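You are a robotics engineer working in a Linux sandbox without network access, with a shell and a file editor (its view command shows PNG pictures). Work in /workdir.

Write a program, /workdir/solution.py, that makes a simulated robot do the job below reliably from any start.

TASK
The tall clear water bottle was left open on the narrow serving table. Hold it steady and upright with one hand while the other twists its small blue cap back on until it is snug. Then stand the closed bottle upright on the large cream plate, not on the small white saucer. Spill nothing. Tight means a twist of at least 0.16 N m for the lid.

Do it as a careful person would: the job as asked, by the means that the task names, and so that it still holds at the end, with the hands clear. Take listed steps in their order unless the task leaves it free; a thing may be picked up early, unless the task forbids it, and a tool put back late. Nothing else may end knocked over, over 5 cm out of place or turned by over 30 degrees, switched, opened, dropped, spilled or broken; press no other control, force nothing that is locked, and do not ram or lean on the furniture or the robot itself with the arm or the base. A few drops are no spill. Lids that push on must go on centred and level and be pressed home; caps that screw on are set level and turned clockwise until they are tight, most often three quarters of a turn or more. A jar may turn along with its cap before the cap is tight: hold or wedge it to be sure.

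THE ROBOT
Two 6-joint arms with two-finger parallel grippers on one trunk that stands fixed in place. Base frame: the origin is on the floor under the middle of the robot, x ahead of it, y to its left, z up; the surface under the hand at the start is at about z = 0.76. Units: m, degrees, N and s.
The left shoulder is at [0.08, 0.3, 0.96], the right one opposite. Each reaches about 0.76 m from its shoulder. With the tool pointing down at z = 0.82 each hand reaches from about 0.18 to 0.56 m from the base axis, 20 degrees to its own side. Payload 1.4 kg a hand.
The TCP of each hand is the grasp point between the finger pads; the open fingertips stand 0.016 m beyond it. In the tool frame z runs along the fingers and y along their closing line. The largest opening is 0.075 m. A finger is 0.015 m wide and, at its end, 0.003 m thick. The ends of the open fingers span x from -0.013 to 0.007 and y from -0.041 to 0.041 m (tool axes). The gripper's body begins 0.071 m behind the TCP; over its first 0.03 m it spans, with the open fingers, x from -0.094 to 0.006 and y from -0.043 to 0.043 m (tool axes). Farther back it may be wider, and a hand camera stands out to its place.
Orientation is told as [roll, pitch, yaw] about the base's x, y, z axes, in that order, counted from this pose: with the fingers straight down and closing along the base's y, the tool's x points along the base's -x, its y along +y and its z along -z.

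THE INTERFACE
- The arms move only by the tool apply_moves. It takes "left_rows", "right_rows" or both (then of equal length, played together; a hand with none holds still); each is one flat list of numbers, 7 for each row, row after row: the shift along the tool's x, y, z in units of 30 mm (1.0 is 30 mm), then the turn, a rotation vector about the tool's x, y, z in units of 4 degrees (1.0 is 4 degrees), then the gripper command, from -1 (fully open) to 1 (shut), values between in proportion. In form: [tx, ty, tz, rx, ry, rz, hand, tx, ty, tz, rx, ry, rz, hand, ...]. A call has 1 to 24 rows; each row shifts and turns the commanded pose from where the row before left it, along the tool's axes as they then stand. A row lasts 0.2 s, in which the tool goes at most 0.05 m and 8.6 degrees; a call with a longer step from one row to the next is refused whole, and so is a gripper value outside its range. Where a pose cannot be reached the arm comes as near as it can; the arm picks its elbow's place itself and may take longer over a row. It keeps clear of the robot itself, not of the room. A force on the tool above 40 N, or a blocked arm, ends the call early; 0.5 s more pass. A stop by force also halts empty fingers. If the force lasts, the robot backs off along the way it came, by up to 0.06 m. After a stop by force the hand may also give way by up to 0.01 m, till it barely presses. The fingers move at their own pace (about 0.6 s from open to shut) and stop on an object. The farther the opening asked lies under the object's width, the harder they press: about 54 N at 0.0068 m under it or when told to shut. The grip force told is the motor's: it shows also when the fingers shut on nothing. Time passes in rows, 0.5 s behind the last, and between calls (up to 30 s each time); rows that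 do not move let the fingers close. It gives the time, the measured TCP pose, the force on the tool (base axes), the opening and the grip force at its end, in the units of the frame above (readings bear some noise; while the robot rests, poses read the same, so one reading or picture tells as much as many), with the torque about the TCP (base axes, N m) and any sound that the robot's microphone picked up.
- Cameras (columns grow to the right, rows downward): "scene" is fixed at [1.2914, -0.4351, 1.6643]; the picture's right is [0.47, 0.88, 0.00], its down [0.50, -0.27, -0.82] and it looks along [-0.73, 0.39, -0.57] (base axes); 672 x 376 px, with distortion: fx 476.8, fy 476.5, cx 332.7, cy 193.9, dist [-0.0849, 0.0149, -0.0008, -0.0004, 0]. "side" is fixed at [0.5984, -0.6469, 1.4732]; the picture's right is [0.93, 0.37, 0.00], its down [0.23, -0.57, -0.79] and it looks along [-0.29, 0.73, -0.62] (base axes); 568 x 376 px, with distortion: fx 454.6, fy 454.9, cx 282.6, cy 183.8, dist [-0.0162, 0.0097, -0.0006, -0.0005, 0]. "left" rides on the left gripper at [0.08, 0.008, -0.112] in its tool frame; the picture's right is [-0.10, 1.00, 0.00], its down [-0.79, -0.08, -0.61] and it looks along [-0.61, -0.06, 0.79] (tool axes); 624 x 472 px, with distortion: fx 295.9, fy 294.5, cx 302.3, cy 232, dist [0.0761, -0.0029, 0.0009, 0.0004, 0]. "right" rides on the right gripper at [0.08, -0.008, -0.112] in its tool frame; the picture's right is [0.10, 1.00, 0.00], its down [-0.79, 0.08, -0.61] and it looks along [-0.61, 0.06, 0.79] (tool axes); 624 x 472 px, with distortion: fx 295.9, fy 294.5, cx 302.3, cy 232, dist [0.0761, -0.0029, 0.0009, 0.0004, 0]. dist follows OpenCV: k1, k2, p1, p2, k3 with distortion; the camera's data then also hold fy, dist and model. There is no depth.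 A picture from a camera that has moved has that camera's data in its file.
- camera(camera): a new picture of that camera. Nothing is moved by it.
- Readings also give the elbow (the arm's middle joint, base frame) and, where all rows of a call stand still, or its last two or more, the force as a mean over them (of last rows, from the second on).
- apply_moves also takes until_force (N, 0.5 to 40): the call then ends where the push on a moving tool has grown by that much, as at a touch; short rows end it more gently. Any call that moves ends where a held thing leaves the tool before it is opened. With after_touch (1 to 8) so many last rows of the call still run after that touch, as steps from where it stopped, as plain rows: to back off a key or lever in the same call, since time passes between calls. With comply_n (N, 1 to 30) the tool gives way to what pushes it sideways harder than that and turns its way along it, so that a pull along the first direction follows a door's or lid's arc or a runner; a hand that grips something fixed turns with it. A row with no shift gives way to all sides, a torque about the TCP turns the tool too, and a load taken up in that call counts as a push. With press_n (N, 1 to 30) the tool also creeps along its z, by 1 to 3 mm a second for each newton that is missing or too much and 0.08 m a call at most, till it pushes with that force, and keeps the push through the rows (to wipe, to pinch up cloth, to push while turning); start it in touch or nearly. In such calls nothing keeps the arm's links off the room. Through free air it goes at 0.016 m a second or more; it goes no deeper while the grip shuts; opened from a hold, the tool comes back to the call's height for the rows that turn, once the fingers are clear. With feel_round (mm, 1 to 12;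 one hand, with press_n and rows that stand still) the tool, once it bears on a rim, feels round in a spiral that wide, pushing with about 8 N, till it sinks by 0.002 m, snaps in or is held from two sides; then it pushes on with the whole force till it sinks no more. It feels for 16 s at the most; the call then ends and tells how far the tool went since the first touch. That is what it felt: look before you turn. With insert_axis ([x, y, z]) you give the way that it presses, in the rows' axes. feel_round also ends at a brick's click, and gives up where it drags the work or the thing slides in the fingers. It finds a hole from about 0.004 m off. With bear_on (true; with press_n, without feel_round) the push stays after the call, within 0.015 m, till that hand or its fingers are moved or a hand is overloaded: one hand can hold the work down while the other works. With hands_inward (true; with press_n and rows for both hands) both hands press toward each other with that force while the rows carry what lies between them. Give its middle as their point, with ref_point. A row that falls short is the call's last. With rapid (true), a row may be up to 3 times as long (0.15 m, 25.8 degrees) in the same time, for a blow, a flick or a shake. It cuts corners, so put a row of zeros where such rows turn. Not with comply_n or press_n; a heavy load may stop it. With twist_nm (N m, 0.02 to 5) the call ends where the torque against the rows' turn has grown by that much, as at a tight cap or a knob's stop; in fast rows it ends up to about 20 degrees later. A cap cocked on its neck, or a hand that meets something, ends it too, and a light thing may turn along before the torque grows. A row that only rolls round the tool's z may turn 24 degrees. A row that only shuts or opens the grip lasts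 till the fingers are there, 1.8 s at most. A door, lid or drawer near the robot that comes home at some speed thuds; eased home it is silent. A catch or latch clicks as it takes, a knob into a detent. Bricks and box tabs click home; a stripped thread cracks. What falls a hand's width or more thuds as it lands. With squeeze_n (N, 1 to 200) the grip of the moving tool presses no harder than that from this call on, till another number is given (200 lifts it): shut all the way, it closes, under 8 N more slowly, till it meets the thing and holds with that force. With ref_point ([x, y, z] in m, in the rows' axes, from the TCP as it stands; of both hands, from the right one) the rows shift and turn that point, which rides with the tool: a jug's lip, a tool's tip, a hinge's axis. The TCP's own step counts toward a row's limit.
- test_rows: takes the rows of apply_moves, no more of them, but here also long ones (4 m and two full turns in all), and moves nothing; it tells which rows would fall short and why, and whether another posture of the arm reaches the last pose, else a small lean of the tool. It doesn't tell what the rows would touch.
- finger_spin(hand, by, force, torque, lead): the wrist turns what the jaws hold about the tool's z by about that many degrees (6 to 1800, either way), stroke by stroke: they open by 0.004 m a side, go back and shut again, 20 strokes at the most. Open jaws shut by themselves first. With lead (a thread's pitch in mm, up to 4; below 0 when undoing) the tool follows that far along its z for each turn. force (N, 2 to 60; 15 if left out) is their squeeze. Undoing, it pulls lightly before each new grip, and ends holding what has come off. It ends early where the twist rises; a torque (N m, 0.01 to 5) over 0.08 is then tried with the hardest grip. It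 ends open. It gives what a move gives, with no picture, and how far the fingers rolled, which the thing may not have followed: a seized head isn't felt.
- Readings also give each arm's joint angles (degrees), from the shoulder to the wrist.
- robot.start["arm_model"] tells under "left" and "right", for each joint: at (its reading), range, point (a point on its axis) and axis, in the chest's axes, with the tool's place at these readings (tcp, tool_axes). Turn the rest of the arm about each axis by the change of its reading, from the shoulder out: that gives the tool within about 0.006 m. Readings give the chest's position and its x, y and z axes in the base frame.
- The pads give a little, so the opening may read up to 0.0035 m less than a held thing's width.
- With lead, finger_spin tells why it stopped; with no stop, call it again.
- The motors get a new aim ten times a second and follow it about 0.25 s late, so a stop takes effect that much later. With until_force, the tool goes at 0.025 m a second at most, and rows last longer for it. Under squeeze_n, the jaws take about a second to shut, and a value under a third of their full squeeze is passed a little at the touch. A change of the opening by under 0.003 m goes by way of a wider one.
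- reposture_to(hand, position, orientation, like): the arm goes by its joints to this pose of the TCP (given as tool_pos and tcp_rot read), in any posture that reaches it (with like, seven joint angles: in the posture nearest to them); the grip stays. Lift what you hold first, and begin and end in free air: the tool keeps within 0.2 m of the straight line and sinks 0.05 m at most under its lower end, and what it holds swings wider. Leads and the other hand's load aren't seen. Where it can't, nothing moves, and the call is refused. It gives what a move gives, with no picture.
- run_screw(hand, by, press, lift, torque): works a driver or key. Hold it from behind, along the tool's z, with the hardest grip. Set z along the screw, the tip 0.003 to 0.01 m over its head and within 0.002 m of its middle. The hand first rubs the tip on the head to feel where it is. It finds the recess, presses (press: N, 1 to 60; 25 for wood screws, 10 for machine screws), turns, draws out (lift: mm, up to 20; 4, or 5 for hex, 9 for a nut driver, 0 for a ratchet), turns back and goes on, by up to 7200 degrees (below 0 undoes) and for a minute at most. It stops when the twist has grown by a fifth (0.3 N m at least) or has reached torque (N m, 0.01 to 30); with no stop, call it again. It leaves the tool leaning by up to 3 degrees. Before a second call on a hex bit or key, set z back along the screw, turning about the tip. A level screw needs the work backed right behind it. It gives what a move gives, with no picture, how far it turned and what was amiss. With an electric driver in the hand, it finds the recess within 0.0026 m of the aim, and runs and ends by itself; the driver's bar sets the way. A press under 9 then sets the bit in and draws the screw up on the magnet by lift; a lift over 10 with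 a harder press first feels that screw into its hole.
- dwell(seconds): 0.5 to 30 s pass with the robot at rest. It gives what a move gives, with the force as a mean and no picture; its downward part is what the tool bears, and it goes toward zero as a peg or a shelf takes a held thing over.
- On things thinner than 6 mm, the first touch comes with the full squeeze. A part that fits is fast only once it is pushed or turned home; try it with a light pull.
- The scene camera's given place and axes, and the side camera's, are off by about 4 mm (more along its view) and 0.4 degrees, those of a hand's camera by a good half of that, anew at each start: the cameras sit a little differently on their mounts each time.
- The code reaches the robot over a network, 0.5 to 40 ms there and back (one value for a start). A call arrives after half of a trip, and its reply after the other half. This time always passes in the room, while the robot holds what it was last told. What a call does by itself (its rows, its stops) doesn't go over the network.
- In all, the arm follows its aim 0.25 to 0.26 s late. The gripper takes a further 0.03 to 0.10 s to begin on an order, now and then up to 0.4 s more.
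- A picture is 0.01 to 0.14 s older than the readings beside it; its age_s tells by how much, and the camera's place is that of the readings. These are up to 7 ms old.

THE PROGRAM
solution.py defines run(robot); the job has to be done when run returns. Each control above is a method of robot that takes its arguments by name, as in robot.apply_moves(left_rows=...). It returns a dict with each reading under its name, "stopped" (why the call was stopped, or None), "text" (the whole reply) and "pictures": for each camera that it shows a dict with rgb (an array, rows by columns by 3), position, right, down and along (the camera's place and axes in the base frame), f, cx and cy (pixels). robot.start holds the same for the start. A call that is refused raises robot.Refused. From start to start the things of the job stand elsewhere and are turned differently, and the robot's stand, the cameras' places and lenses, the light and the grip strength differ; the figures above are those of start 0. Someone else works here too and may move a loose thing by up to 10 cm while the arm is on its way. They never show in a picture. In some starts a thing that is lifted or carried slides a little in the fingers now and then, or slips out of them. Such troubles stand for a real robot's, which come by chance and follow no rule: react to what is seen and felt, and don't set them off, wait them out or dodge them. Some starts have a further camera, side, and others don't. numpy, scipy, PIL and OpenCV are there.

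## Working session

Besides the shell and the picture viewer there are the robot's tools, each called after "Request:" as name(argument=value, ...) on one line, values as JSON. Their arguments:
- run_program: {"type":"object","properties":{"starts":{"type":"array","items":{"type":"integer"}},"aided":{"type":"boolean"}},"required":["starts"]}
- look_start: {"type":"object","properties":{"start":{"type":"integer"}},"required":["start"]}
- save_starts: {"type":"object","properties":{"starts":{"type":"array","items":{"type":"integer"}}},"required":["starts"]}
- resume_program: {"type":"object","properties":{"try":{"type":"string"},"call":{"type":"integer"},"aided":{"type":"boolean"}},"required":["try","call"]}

Start 0 reads:
time: 0.0
left_tool_pos: [0.3981, 0.2995, 0.8852]
left_tcp_rot: [0.5, -0.2, -0.6]
left_wrist_force: [-1.0, 0.4, 1.3]
left_moment: [0.01, 0.01, 0.0]
left_finger_gap: 0.075
left_finger_force: 0.0
left_joint angles: [0.4, 26.8, 0.0, 93.1, 59.9, 90.5, -0.3]
left_elbow: [0.1995, 0.299, 1.1975]
right_tool_pos: [0.3981, -0.3007, 0.8845]
right_tcp_rot: [0.4, -0.2, 0.0]
right_wrist_force: [-0.2, -0.7, 0.3]
right_moment: [0.01, -0.02, -0.01]
right_finger_gap: 0.0749
right_finger_force: 0.1
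right_joint angles: [-0.3, 26.8, 0.0, 93.2, 59.7, 89.6, -0.3]
right_elbow: [0.2011, -0.303, 1.1955]
chest position: [-0.0, 0.0001, 0.9599]
chest axes: [[1.0, 0.0, 0.0], [0.0, 1.0, 0.0], [0.0, 0.0, 1.0]]
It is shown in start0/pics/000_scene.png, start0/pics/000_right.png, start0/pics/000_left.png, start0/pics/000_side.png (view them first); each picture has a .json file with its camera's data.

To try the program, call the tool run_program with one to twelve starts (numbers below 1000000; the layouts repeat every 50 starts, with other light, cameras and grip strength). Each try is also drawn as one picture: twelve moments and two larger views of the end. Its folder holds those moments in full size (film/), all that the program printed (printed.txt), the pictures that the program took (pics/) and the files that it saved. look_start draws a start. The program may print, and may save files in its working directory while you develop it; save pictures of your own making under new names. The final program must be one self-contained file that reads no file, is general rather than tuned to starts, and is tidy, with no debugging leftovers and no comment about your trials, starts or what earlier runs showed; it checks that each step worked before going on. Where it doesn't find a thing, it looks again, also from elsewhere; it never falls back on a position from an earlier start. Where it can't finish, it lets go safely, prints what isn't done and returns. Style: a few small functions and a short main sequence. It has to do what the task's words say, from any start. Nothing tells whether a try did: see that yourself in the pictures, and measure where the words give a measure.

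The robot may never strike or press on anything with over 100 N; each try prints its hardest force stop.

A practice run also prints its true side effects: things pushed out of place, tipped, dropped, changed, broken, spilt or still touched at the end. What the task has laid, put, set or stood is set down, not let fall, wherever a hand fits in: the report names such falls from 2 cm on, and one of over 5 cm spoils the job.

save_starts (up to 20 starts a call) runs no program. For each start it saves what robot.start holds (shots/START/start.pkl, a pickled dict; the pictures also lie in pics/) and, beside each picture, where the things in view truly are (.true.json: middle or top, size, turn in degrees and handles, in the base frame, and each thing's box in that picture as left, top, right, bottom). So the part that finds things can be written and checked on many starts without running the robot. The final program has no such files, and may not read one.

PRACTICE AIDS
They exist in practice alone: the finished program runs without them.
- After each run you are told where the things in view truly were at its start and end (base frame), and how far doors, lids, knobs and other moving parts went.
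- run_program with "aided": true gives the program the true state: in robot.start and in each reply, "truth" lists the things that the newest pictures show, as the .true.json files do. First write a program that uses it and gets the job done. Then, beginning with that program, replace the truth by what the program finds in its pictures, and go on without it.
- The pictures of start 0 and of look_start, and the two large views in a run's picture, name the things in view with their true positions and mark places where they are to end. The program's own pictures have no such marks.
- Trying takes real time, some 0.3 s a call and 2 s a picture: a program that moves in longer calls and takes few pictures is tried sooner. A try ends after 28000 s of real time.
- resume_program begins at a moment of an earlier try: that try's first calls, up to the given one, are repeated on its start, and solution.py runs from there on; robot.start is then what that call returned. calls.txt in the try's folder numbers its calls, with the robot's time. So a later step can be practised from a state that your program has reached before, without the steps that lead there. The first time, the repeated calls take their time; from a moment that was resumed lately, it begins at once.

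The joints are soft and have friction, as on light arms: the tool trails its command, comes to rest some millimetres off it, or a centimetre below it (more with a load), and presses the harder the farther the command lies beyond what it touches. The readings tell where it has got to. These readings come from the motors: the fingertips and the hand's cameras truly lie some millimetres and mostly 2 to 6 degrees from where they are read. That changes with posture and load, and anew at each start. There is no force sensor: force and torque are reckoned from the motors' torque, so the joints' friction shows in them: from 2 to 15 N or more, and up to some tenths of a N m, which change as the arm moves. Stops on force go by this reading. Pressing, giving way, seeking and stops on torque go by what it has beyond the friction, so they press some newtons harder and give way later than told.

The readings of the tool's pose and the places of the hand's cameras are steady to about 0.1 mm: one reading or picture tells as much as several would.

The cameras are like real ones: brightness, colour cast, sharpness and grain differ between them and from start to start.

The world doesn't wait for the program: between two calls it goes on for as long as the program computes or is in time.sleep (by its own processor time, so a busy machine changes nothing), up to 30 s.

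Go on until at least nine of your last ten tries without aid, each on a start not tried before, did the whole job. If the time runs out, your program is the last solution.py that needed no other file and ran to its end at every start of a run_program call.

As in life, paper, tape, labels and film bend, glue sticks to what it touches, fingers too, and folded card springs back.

```bash
cd /workdir; ls -laR . | head -50; nproc; python3 -c "import cv2, scipy, numpy; print(cv2.__version__, scipy.__version__, numpy.__version__)"; pip list 2>/dev/null
```

```text
.:
total 16
drwxr-xr-x  4 agent agent 4096 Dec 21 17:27 .
drwxr-xr-x 22 root  root  4096 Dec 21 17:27 ..
drwxr-xr-x  2 agent agent 4096 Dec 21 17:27 pics
drwxr-xr-x  3 agent agent 4096 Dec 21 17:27 start0

./pics:
total 8
drwxr-xr-x 2 agent agent 4096 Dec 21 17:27 .
drwxr-xr-x 4 agent agent 4096 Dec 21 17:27 ..

./start0:
total 12
drwxr-xr-x 3 agent agent 4096 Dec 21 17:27 .
drwxr-xr-x 4 agent agent 4096 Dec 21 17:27 ..
drwxr-xr-x 2 agent agent 4096 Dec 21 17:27 pics

./start0/pics:
total 1284
drwxr-xr-x 2 agent agent   4096 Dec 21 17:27 .
drwxr-xr-x 3 agent agent   4096 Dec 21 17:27 ..
-rw-r--r-- 1 agent agent    276 Jan  1  1970 000_left.json
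-rw-r--r-- 1 agent agent 335888 Jan  1  1970 000_left.png
-rw-r--r-- 1 agent agent    274 Jan  1  1970 000_right.json
-rw-r--r-- 1 agent agent 328602 Jan  1  1970 000_right.png
-rw-r--r-- 1 agent agent    276 Jan  1  1970 000_scene.json
-rw-r--r-- 1 agent agent 328403 Jan  1  1970 000_scene.png
-rw-r--r-- 1 agent agent    276 Jan  1  1970 000_side.json
-rw-r--r-- 1 agent agent 283616 Jan  1  1970 000_side.png
2
4.12.0 1.16.1 2.3.5
```

View /workdir/start0/pics/000_scene.png

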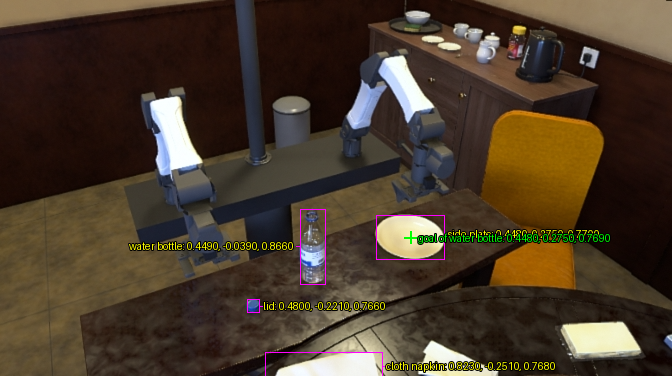

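View /workdir/start0/pics/000_side.png

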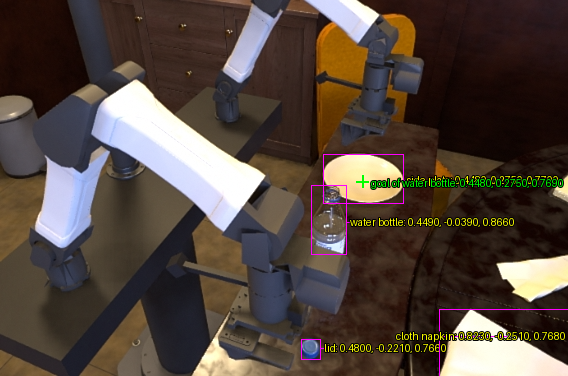

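View /workdir/start0/pics/000_left.png

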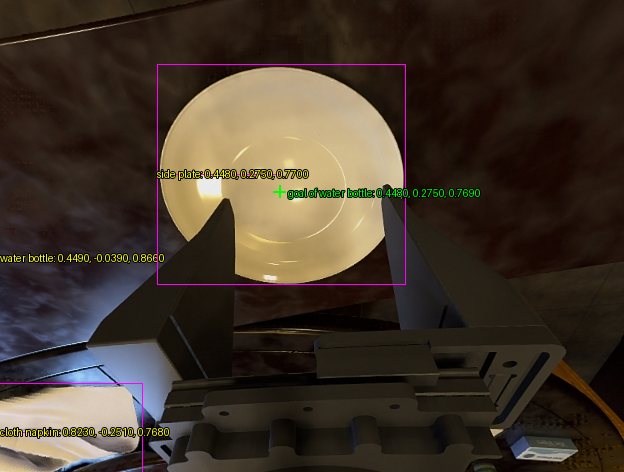

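View /workdir/start0/pics/000_right.png

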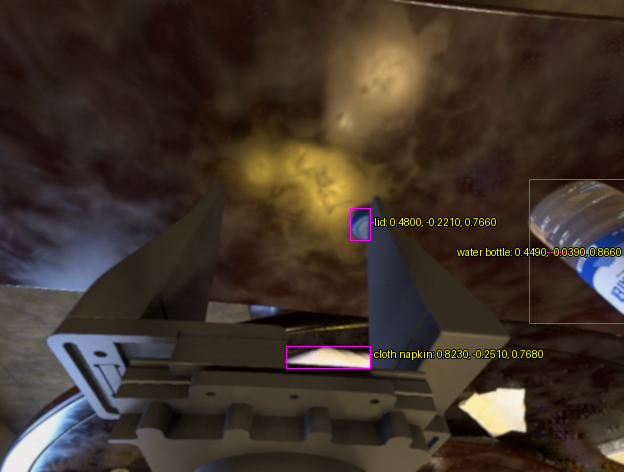

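Request:
save_starts(starts=[0,1,2,3,4,5,6,7,8,9,10,11,12,13,14,15,16,17,18,19])

```text
shots/0: start.pkl, pics/000_scene.true.json, pics/000_right.true.json, pics/000_left.true.json, pics/000_side.true.json
shots/1: start.pkl, pics/000_scene.true.json, pics/000_right.true.json, pics/000_left.true.json, pics/000_side.true.json
shots/2: start.pkl, pics/000_scene.true.json, pics/000_right.true.json, pics/000_left.true.json, pics/000_side.true.json
shots/3: start.pkl, pics/000_scene.true.json, pics/000_right.true.json, pics/000_left.true.json, pics/000_side.true.json
shots/4: start.pkl, pics/000_scene.true.json, pics/000_right.true.json, pics/000_left.true.json, pics/000_side.true.json
shots/5: start.pkl, pics/000_scene.true.json, pics/000_right.true.json, pics/000_left.true.json, pics/000_side.true.json
shots/6: start.pkl, pics/000_scene.true.json, pics/000_right.true.json, pics/000_left.true.json, pics/000_side.true.json
shots/7: start.pkl, pics/000_scene.true.json, pics/000_right.true.json, pics/000_left.true.json, pics/000_side.true.json
shots/8: start.pkl, pics/000_scene.true.json, pics/000_right.true.json, pics/000_left.true.json, pics/000_side.true.json
shots/9: start.pkl, pics/000_scene.true.json, pics/000_right.true.json, pics/000_left.true.json, pics/000_side.true.json
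shots/10: start.pkl, pics/000_scene.true.json, pics/000_right.true.json, pics/000_left.true.json, pics/000_side.true.json
shots/11: start.pkl, pics/000_scene.true.json, pics/000_right.true.json, pics/000_left.true.json, pics/000_side.true.json
shots/12: start.pkl, pics/000_scene.true.json, pics/000_right.true.json, pics/000_left.true.json, pics/000_side.true.json
shots/13: start.pkl, pics/000_scene.true.json, pics/000_right.true.json, pics/000_left.true.json, pics/000_side.true.json
shots/14: start.pkl, pics/000_scene.true.json, pics/000_right.true.json, pics/000_left.true.json, pics/000_side.true.json
shots/15: start.pkl, pics/000_scene.true.json, pics/000_right.true.json, pics/000_left.true.json, pics/000_side.true.json
shots/16: start.pkl, pics/000_scene.true.json, pics/000_right.true.json, pics/000_left.true.json, pics/000_side.true.json
shots/17: start.pkl, pics/000_scene.true.json, pics/000_right.true.json, pics/000_left.true.json, pics/000_side.true.json
shots/18: start.pkl, pics/000_scene.true.json, pics/000_right.true.json, pics/000_left.true.json, pics/000_side.true.json
shots/19: start.pkl, pics/000_scene.true.json, pics/000_right.true.json, pics/000_left.true.json, pics/000_side.true.json
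```

```bash
cd /workdir; cat start0/pics/*.json; ls -R shots | head -40
```

```text
{"position": [0.3187, 0.3076, 0.9973], "right": [0.108, 0.9941, 0.0099], "down": [0.7828, -0.0912, 0.6155], "along": [0.6128, -0.0587, -0.7881], "f": 295.9, "cx": 302.3, "cy": 232.0, "fy": 294.5, "dist": [0.0761, -0.0029, 0.0009, 0.0004, 0], "model": "radial", "age_s": 0.047}{"position": [0.3182, -0.309, 0.9957], "right": [-0.0973, 0.9952, 0.0078], "down": [0.7841, 0.0718, 0.6165], "along": [0.613, 0.066, -0.7874], "f": 295.9, "cx": 302.3, "cy": 232.0, "fy": 294.5, "dist": [0.0761, -0.0029, 0.0009, 0.0004, 0], "model": "radial", "age_s": 0.033}{"position": [1.2914, -0.4351, 1.6643], "right": [0.4718, 0.8817, 0.0], "down": [0.4989, -0.267, -0.8245], "along": [-0.7269, 0.389, -0.5659], "f": 476.8, "cx": 332.7, "cy": 193.9, "fy": 476.5, "dist": [-0.0849, 0.0149, -0.0008, -0.0004, 0], "model": "radial", "age_s": 0.077}{"position": [0.5984, -0.6469, 1.4732], "right": [0.9283, 0.372, 0.0], "down": [0.2288, -0.571, -0.7885], "along": [-0.2933, 0.7319, -0.6151], "f": 454.6, "cx": 282.6, "cy": 183.8, "fy": 454.9, "dist": [-0.0162, 0.0097, -0.0006, -0.0005, 0], "model": "radial", "age_s": 0.097}shots:
0
1
10
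11
12
13
14
15
16
17
18
19
2
3
4
5
6
7
8
9

shots/0:
pics
start.pkl

shots/0/pics:
000_left.json
000_left.png
000_left.true.json
000_right.json
000_right.png
000_right.true.json
000_scene.json
000_scene.png
000_scene.true.json
000_side.json
000_side.png
000_side.true.json
```

Request:
save_starts(starts=[20,21,22,23,24,25,26,27,28,29,30,31,32,33,34,35,36,37,38,39])

```text
shots/20: start.pkl, pics/000_scene.true.json, pics/000_right.true.json, pics/000_left.true.json, pics/000_side.true.json
shots/21: start.pkl, pics/000_scene.true.json, pics/000_right.true.json, pics/000_left.true.json, pics/000_side.true.json
shots/22: start.pkl, pics/000_scene.true.json, pics/000_right.true.json, pics/000_left.true.json, pics/000_side.true.json
shots/23: start.pkl, pics/000_scene.true.json, pics/000_right.true.json, pics/000_left.true.json, pics/000_side.true.json
shots/24: start.pkl, pics/000_scene.true.json, pics/000_right.true.json, pics/000_left.true.json, pics/000_side.true.json
shots/25: start.pkl, pics/000_scene.true.json, pics/000_right.true.json, pics/000_left.true.json, pics/000_side.true.json
shots/26: start.pkl, pics/000_scene.true.json, pics/000_right.true.json, pics/000_left.true.json, pics/000_side.true.json
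shots/27: start.pkl, pics/000_scene.true.json, pics/000_right.true.json, pics/000_left.true.json, pics/000_side.true.json
shots/28: start.pkl, pics/000_scene.true.json, pics/000_right.true.json, pics/000_left.true.json, pics/000_side.true.json
shots/29: start.pkl, pics/000_scene.true.json, pics/000_right.true.json, pics/000_left.true.json, pics/000_side.true.json
shots/30: start.pkl, pics/000_scene.true.json, pics/000_right.true.json, pics/000_left.true.json, pics/000_side.true.json
shots/31: start.pkl, pics/000_scene.true.json, pics/000_right.true.json, pics/000_left.true.json, pics/000_side.true.json
shots/32: start.pkl, pics/000_scene.true.json, pics/000_right.true.json, pics/000_left.true.json, pics/000_side.true.json
shots/33: start.pkl, pics/000_scene.true.json, pics/000_right.true.json, pics/000_left.true.json, pics/000_side.true.json
shots/34: start.pkl, pics/000_scene.true.json, pics/000_right.true.json, pics/000_left.true.json, pics/000_side.true.json
shots/35: start.pkl, pics/000_scene.true.json, pics/000_right.true.json, pics/000_left.true.json, pics/000_side.true.json
shots/36: start.pkl, pics/000_scene.true.json, pics/000_right.true.json, pics/000_left.true.json, pics/000_side.true.json
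shots/37: start.pkl, pics/000_scene.true.json, pics/000_right.true.json, pics/000_left.true.json, pics/000_side.true.json
shots/38: start.pkl, pics/000_scene.true.json, pics/000_right.true.json, pics/000_left.true.json, pics/000_side.true.json
shots/39: start.pkl, pics/000_scene.true.json, pics/000_right.true.json, pics/000_left.true.json, pics/000_side.true.json
```

```bash
cd /workdir; cat shots/0/pics/*.true.json; python3 -c "
import pickle
s=pickle.load(open('shots/0/start.pkl','rb'))
for k,v in s.items():
    if k=='pictures':
        for c,p in v.items():
            print(c,{a:(b if a!='rgb' else b.shape) for a,b in p.items()})
    else: print(k,':',v)
"
```

```text
{"time_s": 0.0, "things": [{"name": "water bottle", "centre": [0.449, -0.039, 0.866], "size": [0.064, 0.064, 0.213], "yaw": -11.0, "tilt": 0, "foot_top_z": [0.76, 0.973], "box": [-28, 231, -4, 283]}, {"name": "side plate", "centre": [0.448, 0.275, 0.77], "size": [0.2, 0.197, 0.02], "yaw": -150.0, "tilt": 0, "foot_top_z": [0.76, 0.78], "box": [157, 64, 405, 284]}, {"name": "lid", "centre": [0.48, -0.221, 0.766], "size": [0.032, 0.032, 0.013], "yaw": -90.0, "tilt": 0, "foot_top_z": [0.76, 0.773]}, {"name": "cloth napkin", "centre": [0.823, -0.251, 0.768], "corners": [[0.91, -0.104, 0.775], [0.733, -0.028, 0.761], [0.746, -0.41, 0.782], [0.847, -0.434, 0.768]], "top_z": 0.794, "box": [-40, 383, 142, 480]}]}{"time_s": 0.0, "things": [{"name": "water bottle", "centre": [0.449, -0.039, 0.866], "size": [0.064, 0.064, 0.213], "yaw": -11.0, "tilt": 0, "foot_top_z": [0.76, 0.973], "box": [529, 179, 635, 323]}, {"name": "side plate", "centre": [0.448, 0.275, 0.77], "size": [0.2, 0.197, 0.02], "yaw": -150.0, "tilt": 0, "foot_top_z": [0.76, 0.78]}, {"name": "lid", "centre": [0.48, -0.221, 0.766], "size": [0.032,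 0.032, 0.013], "yaw": -90.0, "tilt": 0, "foot_top_z": [0.76, 0.773], "box": [350, 208, 370, 240]}, {"name": "cloth napkin", "centre": [0.823, -0.251, 0.768], "corners": [[0.91, -0.104, 0.775], [0.733, -0.028, 0.761], [0.746, -0.41, 0.782], [0.847, -0.434, 0.768]], "top_z": 0.794, "box": [286, 346, 370, 368]}]}{"time_s": 0.0, "things": [{"name": "water bottle", "centre": [0.449, -0.039, 0.866], "size": [0.064, 0.064, 0.213], "yaw": -11.0, "tilt": 0, "foot_top_z": [0.76, 0.973], "box": [300, 209, 325, 284]}, {"name": "side plate", "centre": [0.448, 0.275, 0.77], "size": [0.2, 0.197, 0.02], "yaw": -150.0, "tilt": 0, "foot_top_z": [0.76, 0.78], "box": [376, 215, 444, 259]}, {"name": "lid", "centre": [0.48, -0.221, 0.766], "size": [0.032, 0.032, 0.013], "yaw": -90.0, "tilt": 0, "foot_top_z": [0.76, 0.773], "box": [247, 299, 259, 312]}, {"name": "cloth napkin", "centre": [0.823, -0.251, 0.768], "corners": [[0.91, -0.104, 0.775], [0.733, -0.028, 0.761], [0.746, -0.41, 0.782], [0.847, -0.434, 0.768]], "top_z": 0.794, "box": [265, 352, 382, 395]}]}{"time_s": 0.0, "things": [{"name": "water bottle", "centre": [0.449, -0.039, 0.866], "size": [0.064, 0.064, 0.213], "yaw": -11.0, "tilt": 0, "foot_top_z": [0.76, 0.973], "box": [311, 185, 346, 254]}, {"name": "side plate", "centre": [0.448, 0.275, 0.77], "size": [0.2, 0.197, 0.02], "yaw": -150.0, "tilt": 0, "foot_top_z": [0.76, 0.78], "box": [323, 154, 403, 203]}, {"name": "lid", "centre": [0.48, -0.221, 0.766], "size": [0.032, 0.032, 0.013], "yaw": -90.0, "tilt": 0, "foot_top_z": [0.76, 0.773], "box": [301, 339, 320, 359]}, {"name": "cloth napkin", "centre": [0.823, -0.251, 0.768], "corners": [[0.91, -0.104, 0.775], [0.733, -0.028, 0.761], [0.746, -0.41, 0.782], [0.847, -0.434, 0.768]], "top_z": 0.794, "box": [439, 309, 574, 377]}]}stopped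 : None
text : time: 0.0
left_tool_pos: [0.3981, 0.2995, 0.8852]
left_tcp_rot: [0.5, -0.2, -0.6]
left_wrist_force: [-1.0, 0.4, 1.3]
left_moment: [0.01, 0.01, 0.0]
left_finger_gap: 0.075
left_finger_force: 0.0
left_joint angles: [0.4, 26.8, 0.0, 93.1, 59.9, 90.5, -0.3]
left_elbow: [0.1995, 0.299, 1.1975]
right_tool_pos: [0.3981, -0.3007, 0.8845]
right_tcp_rot: [0.4, -0.2, 0.0]
right_wrist_force: [-0.2, -0.7, 0.3]
right_moment: [0.01, -0.02, -0.01]
right_finger_gap: 0.0749
right_finger_force: 0.1
right_joint angles: [-0.3, 26.8, 0.0, 93.2, 59.7, 89.6, -0.3]
right_elbow: [0.2011, -0.303, 1.1955]
chest position: [-0.0, 0.0001, 0.9599]
chest axes: [[1.0, 0.0, 0.0], [0.0, 1.0, 0.0], [0.0, 0.0, 1.0]]
time : 0.0
left_tool_pos : [0.3981, 0.2995, 0.8852]
left_tcp_rot : [0.5, -0.2, -0.6]
left_wrist_force : [-1.0, 0.4, 1.3]
left_moment : [0.01, 0.01, 0.0]
left_finger_gap : 0.075
left_finger_force : 0.0
left_joint angles : [0.4, 26.8, 0.0, 93.1, 59.9, 90.5, -0.3]
left_elbow : [0.1995, 0.299, 1.1975]
right_tool_pos : [0.3981, -0.3007, 0.8845]
right_tcp_rot : [0.4, -0.2, 0.0]
right_wrist_force : [-0.2, -0.7, 0.3]
right_moment : [0.01, -0.02, -0.01]
right_finger_gap : 0.0749
right_finger_force : 0.1
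right_joint angles : [-0.3, 26.8, 0.0, 93.2, 59.7, 89.6, -0.3]
right_elbow : [0.2011, -0.303, 1.1955]
chest position : [-0.0, 0.0001, 0.9599]
chest axes : [[1.0, 0.0, 0.0], [0.0, 1.0, 0.0], [0.0, 0.0, 1.0]]
scene {'position': array([ 1.2914, -0.4351,  1.6643]), 'right': array([0.4718, 0.8817, 0.    ]), 'down': array([ 0.4989, -0.267 , -0.8245]), 'along': array([-0.7269,  0.389 , -0.5659]), 'f': 476.8, 'cx': 332.7, 'cy': 193.9, 'fy': 476.5, 'dist': array([-0.0849,  0.0149, -0.0008, -0.0004,  0.    ]), 'model': 'radial', 'age_s': 0.077, 'rgb': (376, 672, 3)}
right {'position': array([ 0.3182, -0.309 ,  0.9957]), 'right': array([-0.0973,  0.9952,  0.0078]), 'down': array([0.7841, 0.0718, 0.6165]), 'along': array([ 0.613 ,  0.066 , -0.7874]), 'f': 295.9, 'cx': 302.3, 'cy': 232.0, 'fy': 294.5, 'dist': array([ 0.0761, -0.0029,  0.0009,  0.0004,  0.    ]), 'model': 'radial', 'age_s': 0.033, 'rgb': (472, 624, 3)}
left {'position': array([0.3187, 0.3076, 0.9973]), 'right': array([0.108 , 0.9941, 0.0099]), 'down': array([ 0.7828, -0.0912,  0.6155]), 'along': array([ 0.6128, -0.0587, -0.7881]), 'f': 295.9, 'cx': 302.3, 'cy': 232.0, 'fy': 294.5, 'dist': array([ 0.0761, -0.0029,  0.0009,  0.0004,  0.    ]), 'model': 'radial', 'age_s': 0.047, 'rgb': (472, 624, 3)}
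side {'position': array([ 0.5984, -0.6469,  1.4732]), 'right': array([0.9283, 0.372 , 0.    ]), 'down': array([ 0.2288, -0.571 , -0.7885]), 'along': array([-0.2933,  0.7319, -0.6151]), 'f': 454.6, 'cx': 282.6, 'cy': 183.8, 'fy': 454.9, 'dist': array([-0.0162,  0.0097, -0.0006, -0.0005,  0.    ]), 'model': 'radial', 'age_s': 0.097, 'rgb': (376, 568, 3)}
arm_model : {'left': {'at': [0.35, 26.77, 0.0, 93.12, 59.87, 90.49, -0.27], 'range': [[-148.0, 173.0], [-88.0, 118.0], [0.0, 0.0], [2.0, 175.0], [-88.0, 88.0], [2.0, 178.0], [-118.0, 118.0]], 'point': [[0.06, 0.3, -0.0409], [0.08, 0.2999, 0.0], [0.08, 0.2999, 0.0], [0.1989, 0.2991, 0.2357], [0.4412, 0.2976, 0.1656], [0.481, 0.2974, 0.0918], [0.4417, 0.298, 0.0563]], 'axis': [[0.0, 0.0, -1.0], [0.0061, 1.0, 0.0], [0.0, 0.0, 0.0], [0.0061, 1.0, 0.0], [0.0061, 1.0, 0.0], [1.0, -0.0061, 0.0042], [-0.0042, -0.0085, 1.0]], 'slides': [False, False, False, False, False, False, False], 'tcp': [0.3982, 0.2995, -0.0749], 'tool_axes': [[-0.9999, 0.0108, -0.0041], [0.0107, 0.9999, 0.0086], [0.0042, 0.0085, -1.0]]}, 'right': {'at': [-0.3, 26.83, 0.0, 93.24, 59.73, 89.56, -0.29], 'range': [[-148.0, 173.0], [-88.0, 118.0], [0.0, 0.0], [2.0, 175.0], [-88.0, 88.0], [2.0, 178.0], [-118.0, 118.0]], 'point': [[0.06, -0.3, -0.0409], [0.08, -0.3001, 0.0], [0.08, -0.3001, 0.0], [0.1991, -0.3007, 0.2356], [0.4412, -0.302, 0.1647], [0.481, -0.3022, 0.0909], [0.4416, -0.3017, 0.0554]], 'axis': [[0.0, 0.0, 1.0], [0.0052, 1.0, 0.0], [0.0, 0.0, 0.0], [0.0052, 1.0, 0.0], [0.0052, 1.0, 0.0], [-1.0, 0.0052, -0.0034], [0.0035, 0.0076, -1.0]], 'slides': [False, False, False, False, False, False, False], 'tcp': [0.3981, -0.3007, -0.0757], 'tool_axes': [[-1.0, 0.0001, -0.0035], [0.0001, 1.0, 0.0076], [0.0035, 0.0076, -1.0]]}}
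```

Request:
save_starts(starts=[40,41,42,43,44,45,46,47,48,49,50,51,52,53,54,55,56,57,58,59])

```text
shots/40: start.pkl, pics/000_scene.true.json, pics/000_right.true.json, pics/000_left.true.json, pics/000_side.true.json
shots/41: start.pkl, pics/000_scene.true.json, pics/000_right.true.json, pics/000_left.true.json, pics/000_side.true.json
shots/42: start.pkl, pics/000_scene.true.json, pics/000_right.true.json, pics/000_left.true.json, pics/000_side.true.json
shots/43: start.pkl, pics/000_scene.true.json, pics/000_right.true.json, pics/000_left.true.json, pics/000_side.true.json
shots/44: start.pkl, pics/000_scene.true.json, pics/000_right.true.json, pics/000_left.true.json, pics/000_side.true.json
shots/45: start.pkl, pics/000_scene.true.json, pics/000_right.true.json, pics/000_left.true.json, pics/000_side.true.json
shots/46: start.pkl, pics/000_scene.true.json, pics/000_right.true.json, pics/000_left.true.json, pics/000_side.true.json
shots/47: start.pkl, pics/000_scene.true.json, pics/000_right.true.json, pics/000_left.true.json, pics/000_side.true.json
shots/48: start.pkl, pics/000_scene.true.json, pics/000_right.true.json, pics/000_left.true.json, pics/000_side.true.json
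shots/49: start.pkl, pics/000_scene.true.json, pics/000_right.true.json, pics/000_left.true.json, pics/000_side.true.json
shots/50: start.pkl, pics/000_scene.true.json, pics/000_right.true.json, pics/000_left.true.json, pics/000_side.true.json
shots/51: start.pkl, pics/000_scene.true.json, pics/000_right.true.json, pics/000_left.true.json, pics/000_side.true.json
shots/52: start.pkl, pics/000_scene.true.json, pics/000_right.true.json, pics/000_left.true.json, pics/000_side.true.json
shots/53: start.pkl, pics/000_scene.true.json, pics/000_right.true.json, pics/000_left.true.json, pics/000_side.true.json
shots/54: start.pkl, pics/000_scene.true.json, pics/000_right.true.json, pics/000_left.true.json, pics/000_side.true.json
shots/55: start.pkl, pics/000_scene.true.json, pics/000_right.true.json, pics/000_left.true.json, pics/000_side.true.json
shots/56: start.pkl, pics/000_scene.true.json, pics/000_right.true.json, pics/000_left.true.json, pics/000_side.true.json
shots/57: start.pkl, pics/000_scene.true.json, pics/000_right.true.json, pics/000_left.true.json, pics/000_side.true.json
shots/58: start.pkl, pics/000_scene.true.json, pics/000_right.true.json, pics/000_left.true.json, pics/000_side.true.json
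shots/59: start.pkl, pics/000_scene.true.json, pics/000_right.true.json, pics/000_left.true.json, pics/000_side.true.json
```

```bash
cd /workdir; cat > tab.py <<'E'
import json,pickle,glob,os
for s in sorted(map(int,os.listdir('shots'))):
    t=json.load(open(f'shots/{s}/pics/000_scene.true.json'))['things']
    st=pickle.load(open(f'shots/{s}/start.pkl','rb'))
    print(s,'side' in st['pictures'],st['pictures']['scene']['position'],st['left_tool_pos'],st['chest position'],' | '.join(f"{x['name']} {x['centre']} {x.get('size')}" for x in t if x['name']!='cloth napkin'))
E
python3 tab.py
```

```text
0 True [ 1.2914 -0.4351  1.6643] [0.3981, 0.2995, 0.8852] [-0.0, 0.0001, 0.9599] water bottle [0.449, -0.039, 0.866] [0.064, 0.064, 0.213] | side plate [0.448, 0.275, 0.77] [0.2, 0.197, 0.02] | lid [0.48, -0.221, 0.766] [0.032, 0.032, 0.013]
1 True [ 0.8836 -0.0371  1.6213] [0.3977, 0.3016, 0.8846] [-0.0, -0.0, 0.9598] water bottle [0.442, -0.275, 0.866] [0.064, 0.064, 0.213] | side plate [0.414, 0.141, 0.77] [0.2, 0.197, 0.02] | lid [0.438, -0.34, 0.766] [0.032, 0.032, 0.013]
2 True [0.5801 0.7463 1.5995] [0.3987, 0.2995, 0.8856] [0.0, 0.0001, 0.9602] water bottle [0.504, -0.282, 0.866] [0.064, 0.064, 0.213] | side plate [0.582, 0.335, 0.77] [0.2, 0.197, 0.02] | lid [0.63, -0.293, 0.766] [0.032, 0.032, 0.013]
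3 True [ 0.9779 -0.1824  1.7545] [0.3994, 0.2993, 0.8932] [0.0001, -0.0001, 0.9599] water bottle [0.526, -0.334, 0.866] [0.064, 0.064, 0.213] | side plate [0.442, 0.163, 0.77] [0.2, 0.197, 0.02] | lid [0.48, -0.46, 0.766] [0.032, 0.032, 0.013]
4 True [ 0.6796 -0.5538  1.5408] [0.3971, 0.2998, 0.8855] [0.0, 0.0, 0.96] water bottle [0.545, -0.158, 0.866] [0.064, 0.064, 0.213] | side plate [0.447, 0.268, 0.77] [0.2, 0.197, 0.02] | lid [0.53, -0.246, 0.766] [0.032, 0.032, 0.013]
5 True [0.8602 0.8472 1.6922] [0.3987, 0.3028, 0.886] [-0.0001, 0.0001, 0.9601] water bottle [0.349, -0.174, 0.866] [0.064, 0.064, 0.213] | side plate [0.471, 0.247, 0.77] [0.2, 0.197, 0.02] | lid [0.409, -0.29, 0.766] [0.032, 0.032, 0.013]
6 True [0.2537 0.9977 1.6988] [0.3965, 0.3026, 0.8853] [0.0001, 0.0, 0.96] water bottle [0.504, -0.232, 0.866] [0.064, 0.064, 0.213] | side plate [0.603, 0.249, 0.77] [0.2, 0.197, 0.02] | lid [0.63, -0.267, 0.766] [0.032, 0.032, 0.013]
7 True [-0.0025  0.9198  1.875 ] [0.3978, 0.3013, 0.8855] [0.0, 0.0, 0.96] water bottle [0.351, -0.138, 0.866] [0.064, 0.064, 0.213] | side plate [0.511, 0.396, 0.77] [0.2, 0.197, 0.02] | lid [0.48, -0.284, 0.766] [0.032, 0.032, 0.013]
8 True [0.6389 0.7073 1.6412] [0.3974, 0.2979, 0.8844] [-0.0001, -0.0002, 0.96] water bottle [0.487, -0.011, 0.866] [0.064, 0.064, 0.213] | side plate [0.412, 0.409, 0.77] [0.2, 0.197, 0.02] | lid [0.48, -0.195, 0.766] [0.032, 0.032, 0.013]
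9 True [1.1308 0.1113 1.4944] [0.3991, 0.3002, 0.8857] [-0.0001, -0.0, 0.96] water bottle [0.435, -0.035, 0.866] [0.064, 0.064, 0.213] | side plate [0.533, 0.281, 0.77] [0.2, 0.197, 0.02] | lid [0.53, -0.243, 0.766] [0.032, 0.032, 0.013]
10 True [0.8212 0.5552 1.4359] [0.3977, 0.2979, 0.8856] [-0.0002, -0.0002, 0.9601] water bottle [0.425, -0.112, 0.866] [0.064, 0.064, 0.213] | side plate [0.531, 0.149, 0.77] [0.2, 0.197, 0.02] | lid [0.52, -0.34, 0.766] [0.032, 0.032, 0.013]
11 True [0.4627 0.7169 1.5943] [0.3965, 0.3018, 0.8857] [-0.0, -0.0001, 0.96] water bottle [0.51, -0.323, 0.866] [0.064, 0.064, 0.213] | side plate [0.524, 0.272, 0.77] [0.2, 0.197, 0.02] | lid [0.601, -0.39, 0.766] [0.032, 0.032, 0.013]
12 True [-0.0232 -0.5971  1.7595] [0.3991, 0.2989, 0.8868] [-0.0001, -0.0, 0.9601] water bottle [0.46, -0.382, 0.866] [0.064, 0.064, 0.213] | side plate [0.538, 0.247, 0.77] [0.2, 0.197, 0.02] | lid [0.48, -0.466, 0.766] [0.032, 0.032, 0.013]
13 True [-0.6696  0.6269  1.9886] [0.398, 0.2998, 0.8851] [0.0001, 0.0001, 0.96] water bottle [0.29, 0.161, 0.866] [0.064, 0.064, 0.213] | side plate [0.041, 0.595, 0.77] [0.2, 0.197, 0.02] | lid [0.52, 0.088, 0.766] [0.032, 0.032, 0.013] | paper tissue [0.498, 0.655, 0.763] None
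14 True [0.5001 0.6479 1.6138] [0.3964, 0.2993, 0.8854] [-0.0, 0.0, 0.9601] water bottle [0.401, -0.205, 0.866] [0.064, 0.064, 0.213] | side plate [0.495, 0.259, 0.77] [0.2, 0.197, 0.02] | lid [0.48, -0.345, 0.766] [0.032, 0.032, 0.013]
15 True [ 0.683  -1.3337  1.8575] [0.3976, 0.2993, 0.8859] [0.0001, 0.0001, 0.96] water bottle [0.502, -0.116, 0.866] [0.064, 0.064, 0.213] | side plate [0.446, 0.283, 0.77] [0.2, 0.197, 0.02] | lid [0.53, -0.349, 0.766] [0.032, 0.032, 0.013]
16 True [ 0.4705 -0.9006  1.6423] [0.398, 0.3003, 0.8858] [-0.0, 0.0, 0.96] water bottle [0.409, -0.434, 0.866] [0.064, 0.064, 0.213] | side plate [0.55, 0.225, 0.77] [0.2, 0.197, 0.02] | lid [0.53, -0.494, 0.766] [0.032, 0.032, 0.013]
17 True [ 0.6399 -0.4571  1.6722] [0.3937, 0.2977, 0.8908] [-0.0002, -0.0, 0.9599] water bottle [0.486, -0.031, 0.866] [0.064, 0.064, 0.213] | side plate [0.571, 0.304, 0.77] [0.2, 0.197, 0.02] | lid [0.58, -0.201, 0.766] [0.032, 0.032, 0.013]
18 True [ 0.2437 -0.6881  1.7954] [0.3979, 0.3027, 0.8861] [-0.0001, 0.0001, 0.96] water bottle [0.532, -0.336, 0.866] [0.064, 0.064, 0.213] | side plate [0.576, 0.184, 0.77] [0.2, 0.197, 0.02] | lid [0.48, -0.483, 0.766] [0.032, 0.032, 0.013]
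19 True [0.8755 0.8533 1.7747] [0.3967, 0.3005, 0.8855] [0.0, -0.0, 0.9601] water bottle [0.377, -0.164, 0.866] [0.064, 0.064, 0.213] | side plate [0.471, 0.284, 0.77] [0.2, 0.197, 0.02] | lid [0.48, -0.3, 0.766] [0.032, 0.032, 0.013]
20 True [0.4561 0.8717 1.895 ] [0.3979, 0.3023, 0.8851] [-0.0002, 0.0, 0.96] water bottle [0.404, -0.115, 0.866] [0.064, 0.064, 0.213] | side plate [0.526, 0.293, 0.77] [0.2, 0.197, 0.02] | lid [0.48, -0.251, 0.766] [0.032, 0.032, 0.013]
21 True [ 0.0343 -0.8654  1.6587] [0.3973, 0.3, 0.8855] [-0.0001, -0.0001, 0.96] water bottle [0.505, -0.244, 0.866] [0.064, 0.064, 0.213] | side plate [0.669, 0.359, 0.77] [0.2, 0.197, 0.02] | lid [0.63, -0.28, 0.766] [0.032, 0.032, 0.013]
22 True [1.2306 0.9991 2.2076] [0.3969, 0.2998, 0.8865] [0.0001, 0.0001, 0.9599] water bottle [0.51, 0.033, 0.866] [0.064, 0.064, 0.213] | side plate [0.495, 0.46, 0.77] [0.2, 0.197, 0.02] | lid [0.48, -0.155, 0.766] [0.032, 0.032, 0.013]
23 True [1.0663 0.789  1.6971] [0.3939, 0.3027, 0.8907] [-0.0001, -0.0, 0.9599] water bottle [0.449, -0.122, 0.866] [0.064, 0.064, 0.213] | side plate [0.491, 0.292, 0.77] [0.2, 0.197, 0.02] | lid [0.541, -0.34, 0.766] [0.032, 0.032, 0.013]
24 True [0.422  0.6442 1.6848] [0.3966, 0.3018, 0.8856] [-0.0, -0.0, 0.96] water bottle [0.575, 0.04, 0.866] [0.064, 0.064, 0.213] | side plate [0.364, 0.363, 0.77] [0.2, 0.197, 0.02] | lid [0.669, -0.061, 0.766] [0.032, 0.032, 0.013] | paper tissue [0.498, 0.655, 0.763] None
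25 True [-0.202  -1.2438  1.8522] [0.3987, 0.3001, 0.8856] [-0.0, 0.0, 0.96] water bottle [0.549, -0.29, 0.866] [0.064, 0.064, 0.213] | side plate [0.41, 0.31, 0.77] [0.2, 0.197, 0.02] | lid [0.48, -0.347, 0.766] [0.032, 0.032, 0.013]
26 True [-0.3279 -0.4295  1.5588] [0.3947, 0.2992, 0.8896] [0.0001, 0.0, 0.9601] water bottle [0.37, -0.515, 0.866] [0.064, 0.064, 0.213] | side plate [0.495, 0.108, 0.77] [0.2, 0.197, 0.02] | lid [0.48, -0.567, 0.766] [0.032, 0.032, 0.013]
27 True [ 0.6829 -0.4745  1.6611] [0.3961, 0.3007, 0.8853] [-0.0, 0.0001, 0.9601] water bottle [0.468, -0.13, 0.866] [0.064, 0.064, 0.213] | side plate [0.545, 0.249, 0.77] [0.2, 0.197, 0.02] | lid [0.55, -0.34, 0.766] [0.032, 0.032, 0.013]
28 True [ 0.0717 -0.7538  1.7154] [0.396, 0.299, 0.8904] [-0.0001, -0.0001, 0.9599] water bottle [0.543, -0.504, 0.866] [0.064, 0.064, 0.213] | side plate [0.457, 0.17, 0.77] [0.2, 0.197, 0.02] | lid [0.48, -0.587, 0.766] [0.032, 0.032, 0.013]
29 True [ 0.1338 -0.8736  1.9062] [0.3981, 0.2977, 0.8854] [-0.0001, -0.0, 0.9601] water bottle [0.47, -0.31, 0.866] [0.064, 0.064, 0.213] | side plate [0.399, 0.143, 0.77] [0.2, 0.197, 0.02] | lid [0.48, -0.446, 0.766] [0.032, 0.032, 0.013]
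30 True [ 0.3401 -0.5076  1.667 ] [0.3968, 0.2987, 0.8845] [-0.0001, 0.0, 0.9601] water bottle [0.529, -0.138, 0.866] [0.064, 0.064, 0.213] | side plate [0.421, 0.246, 0.77] [0.2, 0.197, 0.02] | lid [0.48, -0.307, 0.766] [0.032, 0.032, 0.013]
31 True [1.4718 0.0632 1.6439] [0.4002, 0.3012, 0.8862] [-0.0001, 0.0, 0.9599] water bottle [0.446, -0.137, 0.866] [0.064, 0.064, 0.213] | side plate [0.605, 0.228, 0.77] [0.2, 0.197, 0.02] | lid [0.58, -0.292, 0.766] [0.032, 0.032, 0.013]
32 True [2.0941 0.6484 2.0301] [0.397, 0.2976, 0.8853] [0.0, -0.0, 0.96] water bottle [0.406, -0.194, 0.866] [0.064, 0.064, 0.213] | side plate [0.403, 0.287, 0.77] [0.2, 0.197, 0.02] | lid [0.446, -0.34, 0.766] [0.032, 0.032, 0.013]
33 True [ 1.1327 -0.0752  1.4997] [0.3998, 0.2969, 0.8852] [-0.0, -0.0, 0.96] water bottle [0.528, -0.107, 0.866] [0.064, 0.064, 0.213] | side plate [0.46, 0.39, 0.77] [0.2, 0.197, 0.02] | lid [0.48, -0.204, 0.766] [0.032, 0.032, 0.013]
34 True [0.9834 0.6093 1.4297] [0.397, 0.2973, 0.8851] [-0.0, 0.0001, 0.9599] water bottle [0.49, -0.083, 0.866] [0.064, 0.064, 0.213] | side plate [0.528, 0.342, 0.77] [0.2, 0.197, 0.02] | lid [0.48, -0.265, 0.766] [0.032, 0.032, 0.013]
35 True [-0.167   0.6672  1.4516] [0.3987, 0.2997, 0.8854] [0.0, 0.0001, 0.9599] water bottle [0.43, -0.157, 0.866] [0.064, 0.064, 0.213] | side plate [0.448, 0.359, 0.77] [0.2, 0.197, 0.02] | lid [0.409, -0.34, 0.766] [0.032, 0.032, 0.013]
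36 True [0.0259 0.0133 1.495 ] [0.3973, 0.2974, 0.8849] [-0.0, -0.0, 0.9601] water bottle [0.471, -0.186, 0.866] [0.064, 0.064, 0.213] | side plate [0.455, 0.28, 0.77] [0.2, 0.197, 0.02] | lid [0.519, -0.34, 0.766] [0.032, 0.032, 0.013]
37 True [ 0.5641 -0.7611  1.5857] [0.3994, 0.303, 0.8846] [0.0001, 0.0001, 0.9599] water bottle [0.388, -0.299, 0.866] [0.064, 0.064, 0.213] | side plate [0.502, 0.114, 0.77] [0.2, 0.197, 0.02] | lid [0.53, -0.497, 0.766] [0.032, 0.032, 0.013]
38 True [-0.1427  1.065   2.0222] [0.3985, 0.2998, 0.8853] [0.0001, -0.0, 0.96] water bottle [0.433, -0.15, 0.866] [0.064, 0.064, 0.213] | side plate [0.436, 0.168, 0.77] [0.2, 0.197, 0.02] | lid [0.43, -0.364, 0.766] [0.032, 0.032, 0.013]
39 True [1.0969 0.3666 2.0195] [0.3938, 0.2973, 0.8924] [0.0, 0.0002, 0.96] water bottle [0.484, -0.123, 0.866] [0.064, 0.064, 0.213] | side plate [0.442, 0.361, 0.77] [0.2, 0.197, 0.02] | lid [0.547, -0.34, 0.766] [0.032, 0.032, 0.013]
40 True [ 1.1423 -0.5066  1.7031] [0.3977, 0.303, 0.8847] [0.0001, -0.0002, 0.9601] water bottle [0.343, -0.111, 0.866] [0.064, 0.064, 0.213] | side plate [0.469, 0.213, 0.77] [0.2, 0.197, 0.02] | lid [0.48, -0.263, 0.766] [0.032, 0.032, 0.013]
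41 True [ 1.0885 -0.6142  1.4456] [0.398, 0.2965, 0.8861] [-0.0001, 0.0001, 0.9599] water bottle [0.421, -0.32, 0.866] [0.064, 0.064, 0.213] | side plate [0.465, 0.063, 0.77] [0.2, 0.197, 0.02] | lid [0.48, -0.435, 0.766] [0.032, 0.032, 0.013]
42 True [ 0.8523 -0.1781  1.7562] [0.3978, 0.303, 0.8857] [0.0001, -0.0001, 0.9602] water bottle [0.46, -0.292, 0.866] [0.064, 0.064, 0.213] | side plate [0.389, 0.248, 0.77] [0.2, 0.197, 0.02] | lid [0.43, -0.498, 0.766] [0.032, 0.032, 0.013]
43 True [ 0.0169 -0.0162  1.4863] [0.3973, 0.3032, 0.8864] [-0.0, 0.0001, 0.9598] water bottle [0.474, -0.208, 0.866] [0.064, 0.064, 0.213] | side plate [0.5, 0.191, 0.77] [0.2, 0.197, 0.02] | lid [0.443, -0.34, 0.766] [0.032, 0.032, 0.013]
44 True [ 1.1356 -0.2141  1.5066] [0.3974, 0.2974, 0.8857] [0.0001, 0.0, 0.9599] water bottle [0.345, -0.586, 0.866] [0.064, 0.064, 0.213] | side plate [0.395, 0.091, 0.77] [0.2, 0.197, 0.02] | lid [0.43, -0.539, 0.766] [0.032, 0.032, 0.013]
45 True [0.8932 0.3164 1.665 ] [0.3981, 0.2996, 0.8844] [-0.0001, 0.0002, 0.9598] water bottle [0.392, -0.226, 0.866] [0.064, 0.064, 0.213] | side plate [0.468, 0.324, 0.77] [0.2, 0.197, 0.02] | lid [0.48, -0.244, 0.766] [0.032, 0.032, 0.013]
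46 True [-0.4261  0.7331  1.5581] [0.3972, 0.3001, 0.8854] [-0.0, -0.0, 0.96] water bottle [0.467, 0.014, 0.866] [0.064, 0.064, 0.213] | side plate [0.124, 0.58, 0.77] [0.2, 0.197, 0.02] | lid [0.617, 0.062, 0.766] [0.032, 0.032, 0.013] | paper tissue [0.533, 0.69, 0.763] None
47 True [0.8205 0.638  1.4419] [0.3937, 0.2991, 0.8909] [-0.0, -0.0001, 0.9599] water bottle [0.453, -0.025, 0.866] [0.064, 0.064, 0.213] | side plate [0.457, 0.233, 0.77] [0.2, 0.197, 0.02] | lid [0.48, -0.254, 0.766] [0.032, 0.032, 0.013]
48 True [ 0.1864 -0.8593  1.6482] [0.3982, 0.3009, 0.8852] [-0.0002, 0.0, 0.96] water bottle [0.529, -0.364, 0.866] [0.064, 0.064, 0.213] | side plate [0.547, 0.19, 0.77] [0.2, 0.197, 0.02] | lid [0.53, -0.56, 0.766] [0.032, 0.032, 0.013]
49 True [0.1299 0.5527 1.7143] [0.3989, 0.2988, 0.885] [-0.0001, -0.0, 0.9599] water bottle [0.524, -0.267, 0.866] [0.064, 0.064, 0.213] | side plate [0.569, 0.377, 0.77] [0.2, 0.197, 0.02] | lid [0.63, -0.229, 0.766] [0.032, 0.032, 0.013]
50 True [1.3277 0.7989 2.0923] [0.3983, 0.2994, 0.8856] [0.0001, -0.0002, 0.96] water bottle [0.449, -0.039, 0.866] [0.064, 0.064, 0.213] | side plate [0.448, 0.275, 0.77] [0.2, 0.197, 0.02] | lid [0.48, -0.221, 0.766] [0.032, 0.032, 0.013]
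51 True [0.9489 0.0404 1.5566] [0.3979, 0.3022, 0.885] [0.0001, -0.0001, 0.9601] water bottle [0.442, -0.275, 0.866] [0.064, 0.064, 0.213] | side plate [0.414, 0.141, 0.77] [0.2, 0.197, 0.02] | lid [0.438, -0.34, 0.766] [0.032, 0.032, 0.013]
52 True [0.7462 0.7323 1.5662] [0.3986, 0.3028, 0.8857] [-0.0, -0.0002, 0.96] water bottle [0.504, -0.282, 0.866] [0.064, 0.064, 0.213] | side plate [0.582, 0.335, 0.77] [0.2, 0.197, 0.02] | lid [0.63, -0.293, 0.766] [0.032, 0.032, 0.013]
53 True [ 0.0751 -0.7202  1.7331] [0.4, 0.2991, 0.8933] [0.0001, -0.0, 0.96] water bottle [0.526, -0.334, 0.866] [0.064, 0.064, 0.213] | side plate [0.442, 0.163, 0.77] [0.2, 0.197, 0.02] | lid [0.48, -0.46, 0.766] [0.032, 0.032, 0.013]
54 True [ 0.9108 -0.2987  1.5898] [0.3977, 0.3004, 0.886] [0.0, -0.0, 0.96] water bottle [0.545, -0.158, 0.866] [0.064, 0.064, 0.213] | side plate [0.447, 0.268, 0.77] [0.2, 0.197, 0.02] | lid [0.53, -0.246, 0.766] [0.032, 0.032, 0.013]
55 True [ 1.5108 -0.1857  2.0575] [0.3977, 0.3026, 0.8856] [-0.0001, 0.0001, 0.9601] water bottle [0.349, -0.174, 0.866] [0.064, 0.064, 0.213] | side plate [0.471, 0.247, 0.77] [0.2, 0.197, 0.02] | lid [0.409, -0.29, 0.766] [0.032, 0.032, 0.013]
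56 True [-0.2518  0.9724  2.0758] [0.396, 0.3026, 0.885] [-0.0001, 0.0001, 0.9598] water bottle [0.504, -0.232, 0.866] [0.064, 0.064, 0.213] | side plate [0.603, 0.249, 0.77] [0.2, 0.197, 0.02] | lid [0.63, -0.267, 0.766] [0.032, 0.032, 0.013]
57 True [-0.0218  0.9188  1.8677] [0.3975, 0.3008, 0.8857] [-0.0001, 0.0002, 0.96] water bottle [0.351, -0.138, 0.866] [0.064, 0.064, 0.213] | side plate [0.511, 0.396, 0.77] [0.2, 0.197, 0.02] | lid [0.48, -0.284, 0.766] [0.032, 0.032, 0.013]
58 True [1.3595 0.5737 1.6206] [0.397, 0.2999, 0.8849] [-0.0, -0.0, 0.96] water bottle [0.487, -0.011, 0.866] [0.064, 0.064, 0.213] | side plate [0.412, 0.409, 0.77] [0.2, 0.197, 0.02] | lid [0.48, -0.195, 0.766] [0.032, 0.032, 0.013]
59 True [ 0.2564 -0.9397  2.2622] [0.3996, 0.3004, 0.8857] [-0.0, -0.0001, 0.9602] water bottle [0.435, -0.035, 0.866] [0.064, 0.064, 0.213] | side plate [0.533, 0.281, 0.77] [0.2, 0.197, 0.02] | lid [0.53, -0.243, 0.766] [0.032, 0.032, 0.013]
```

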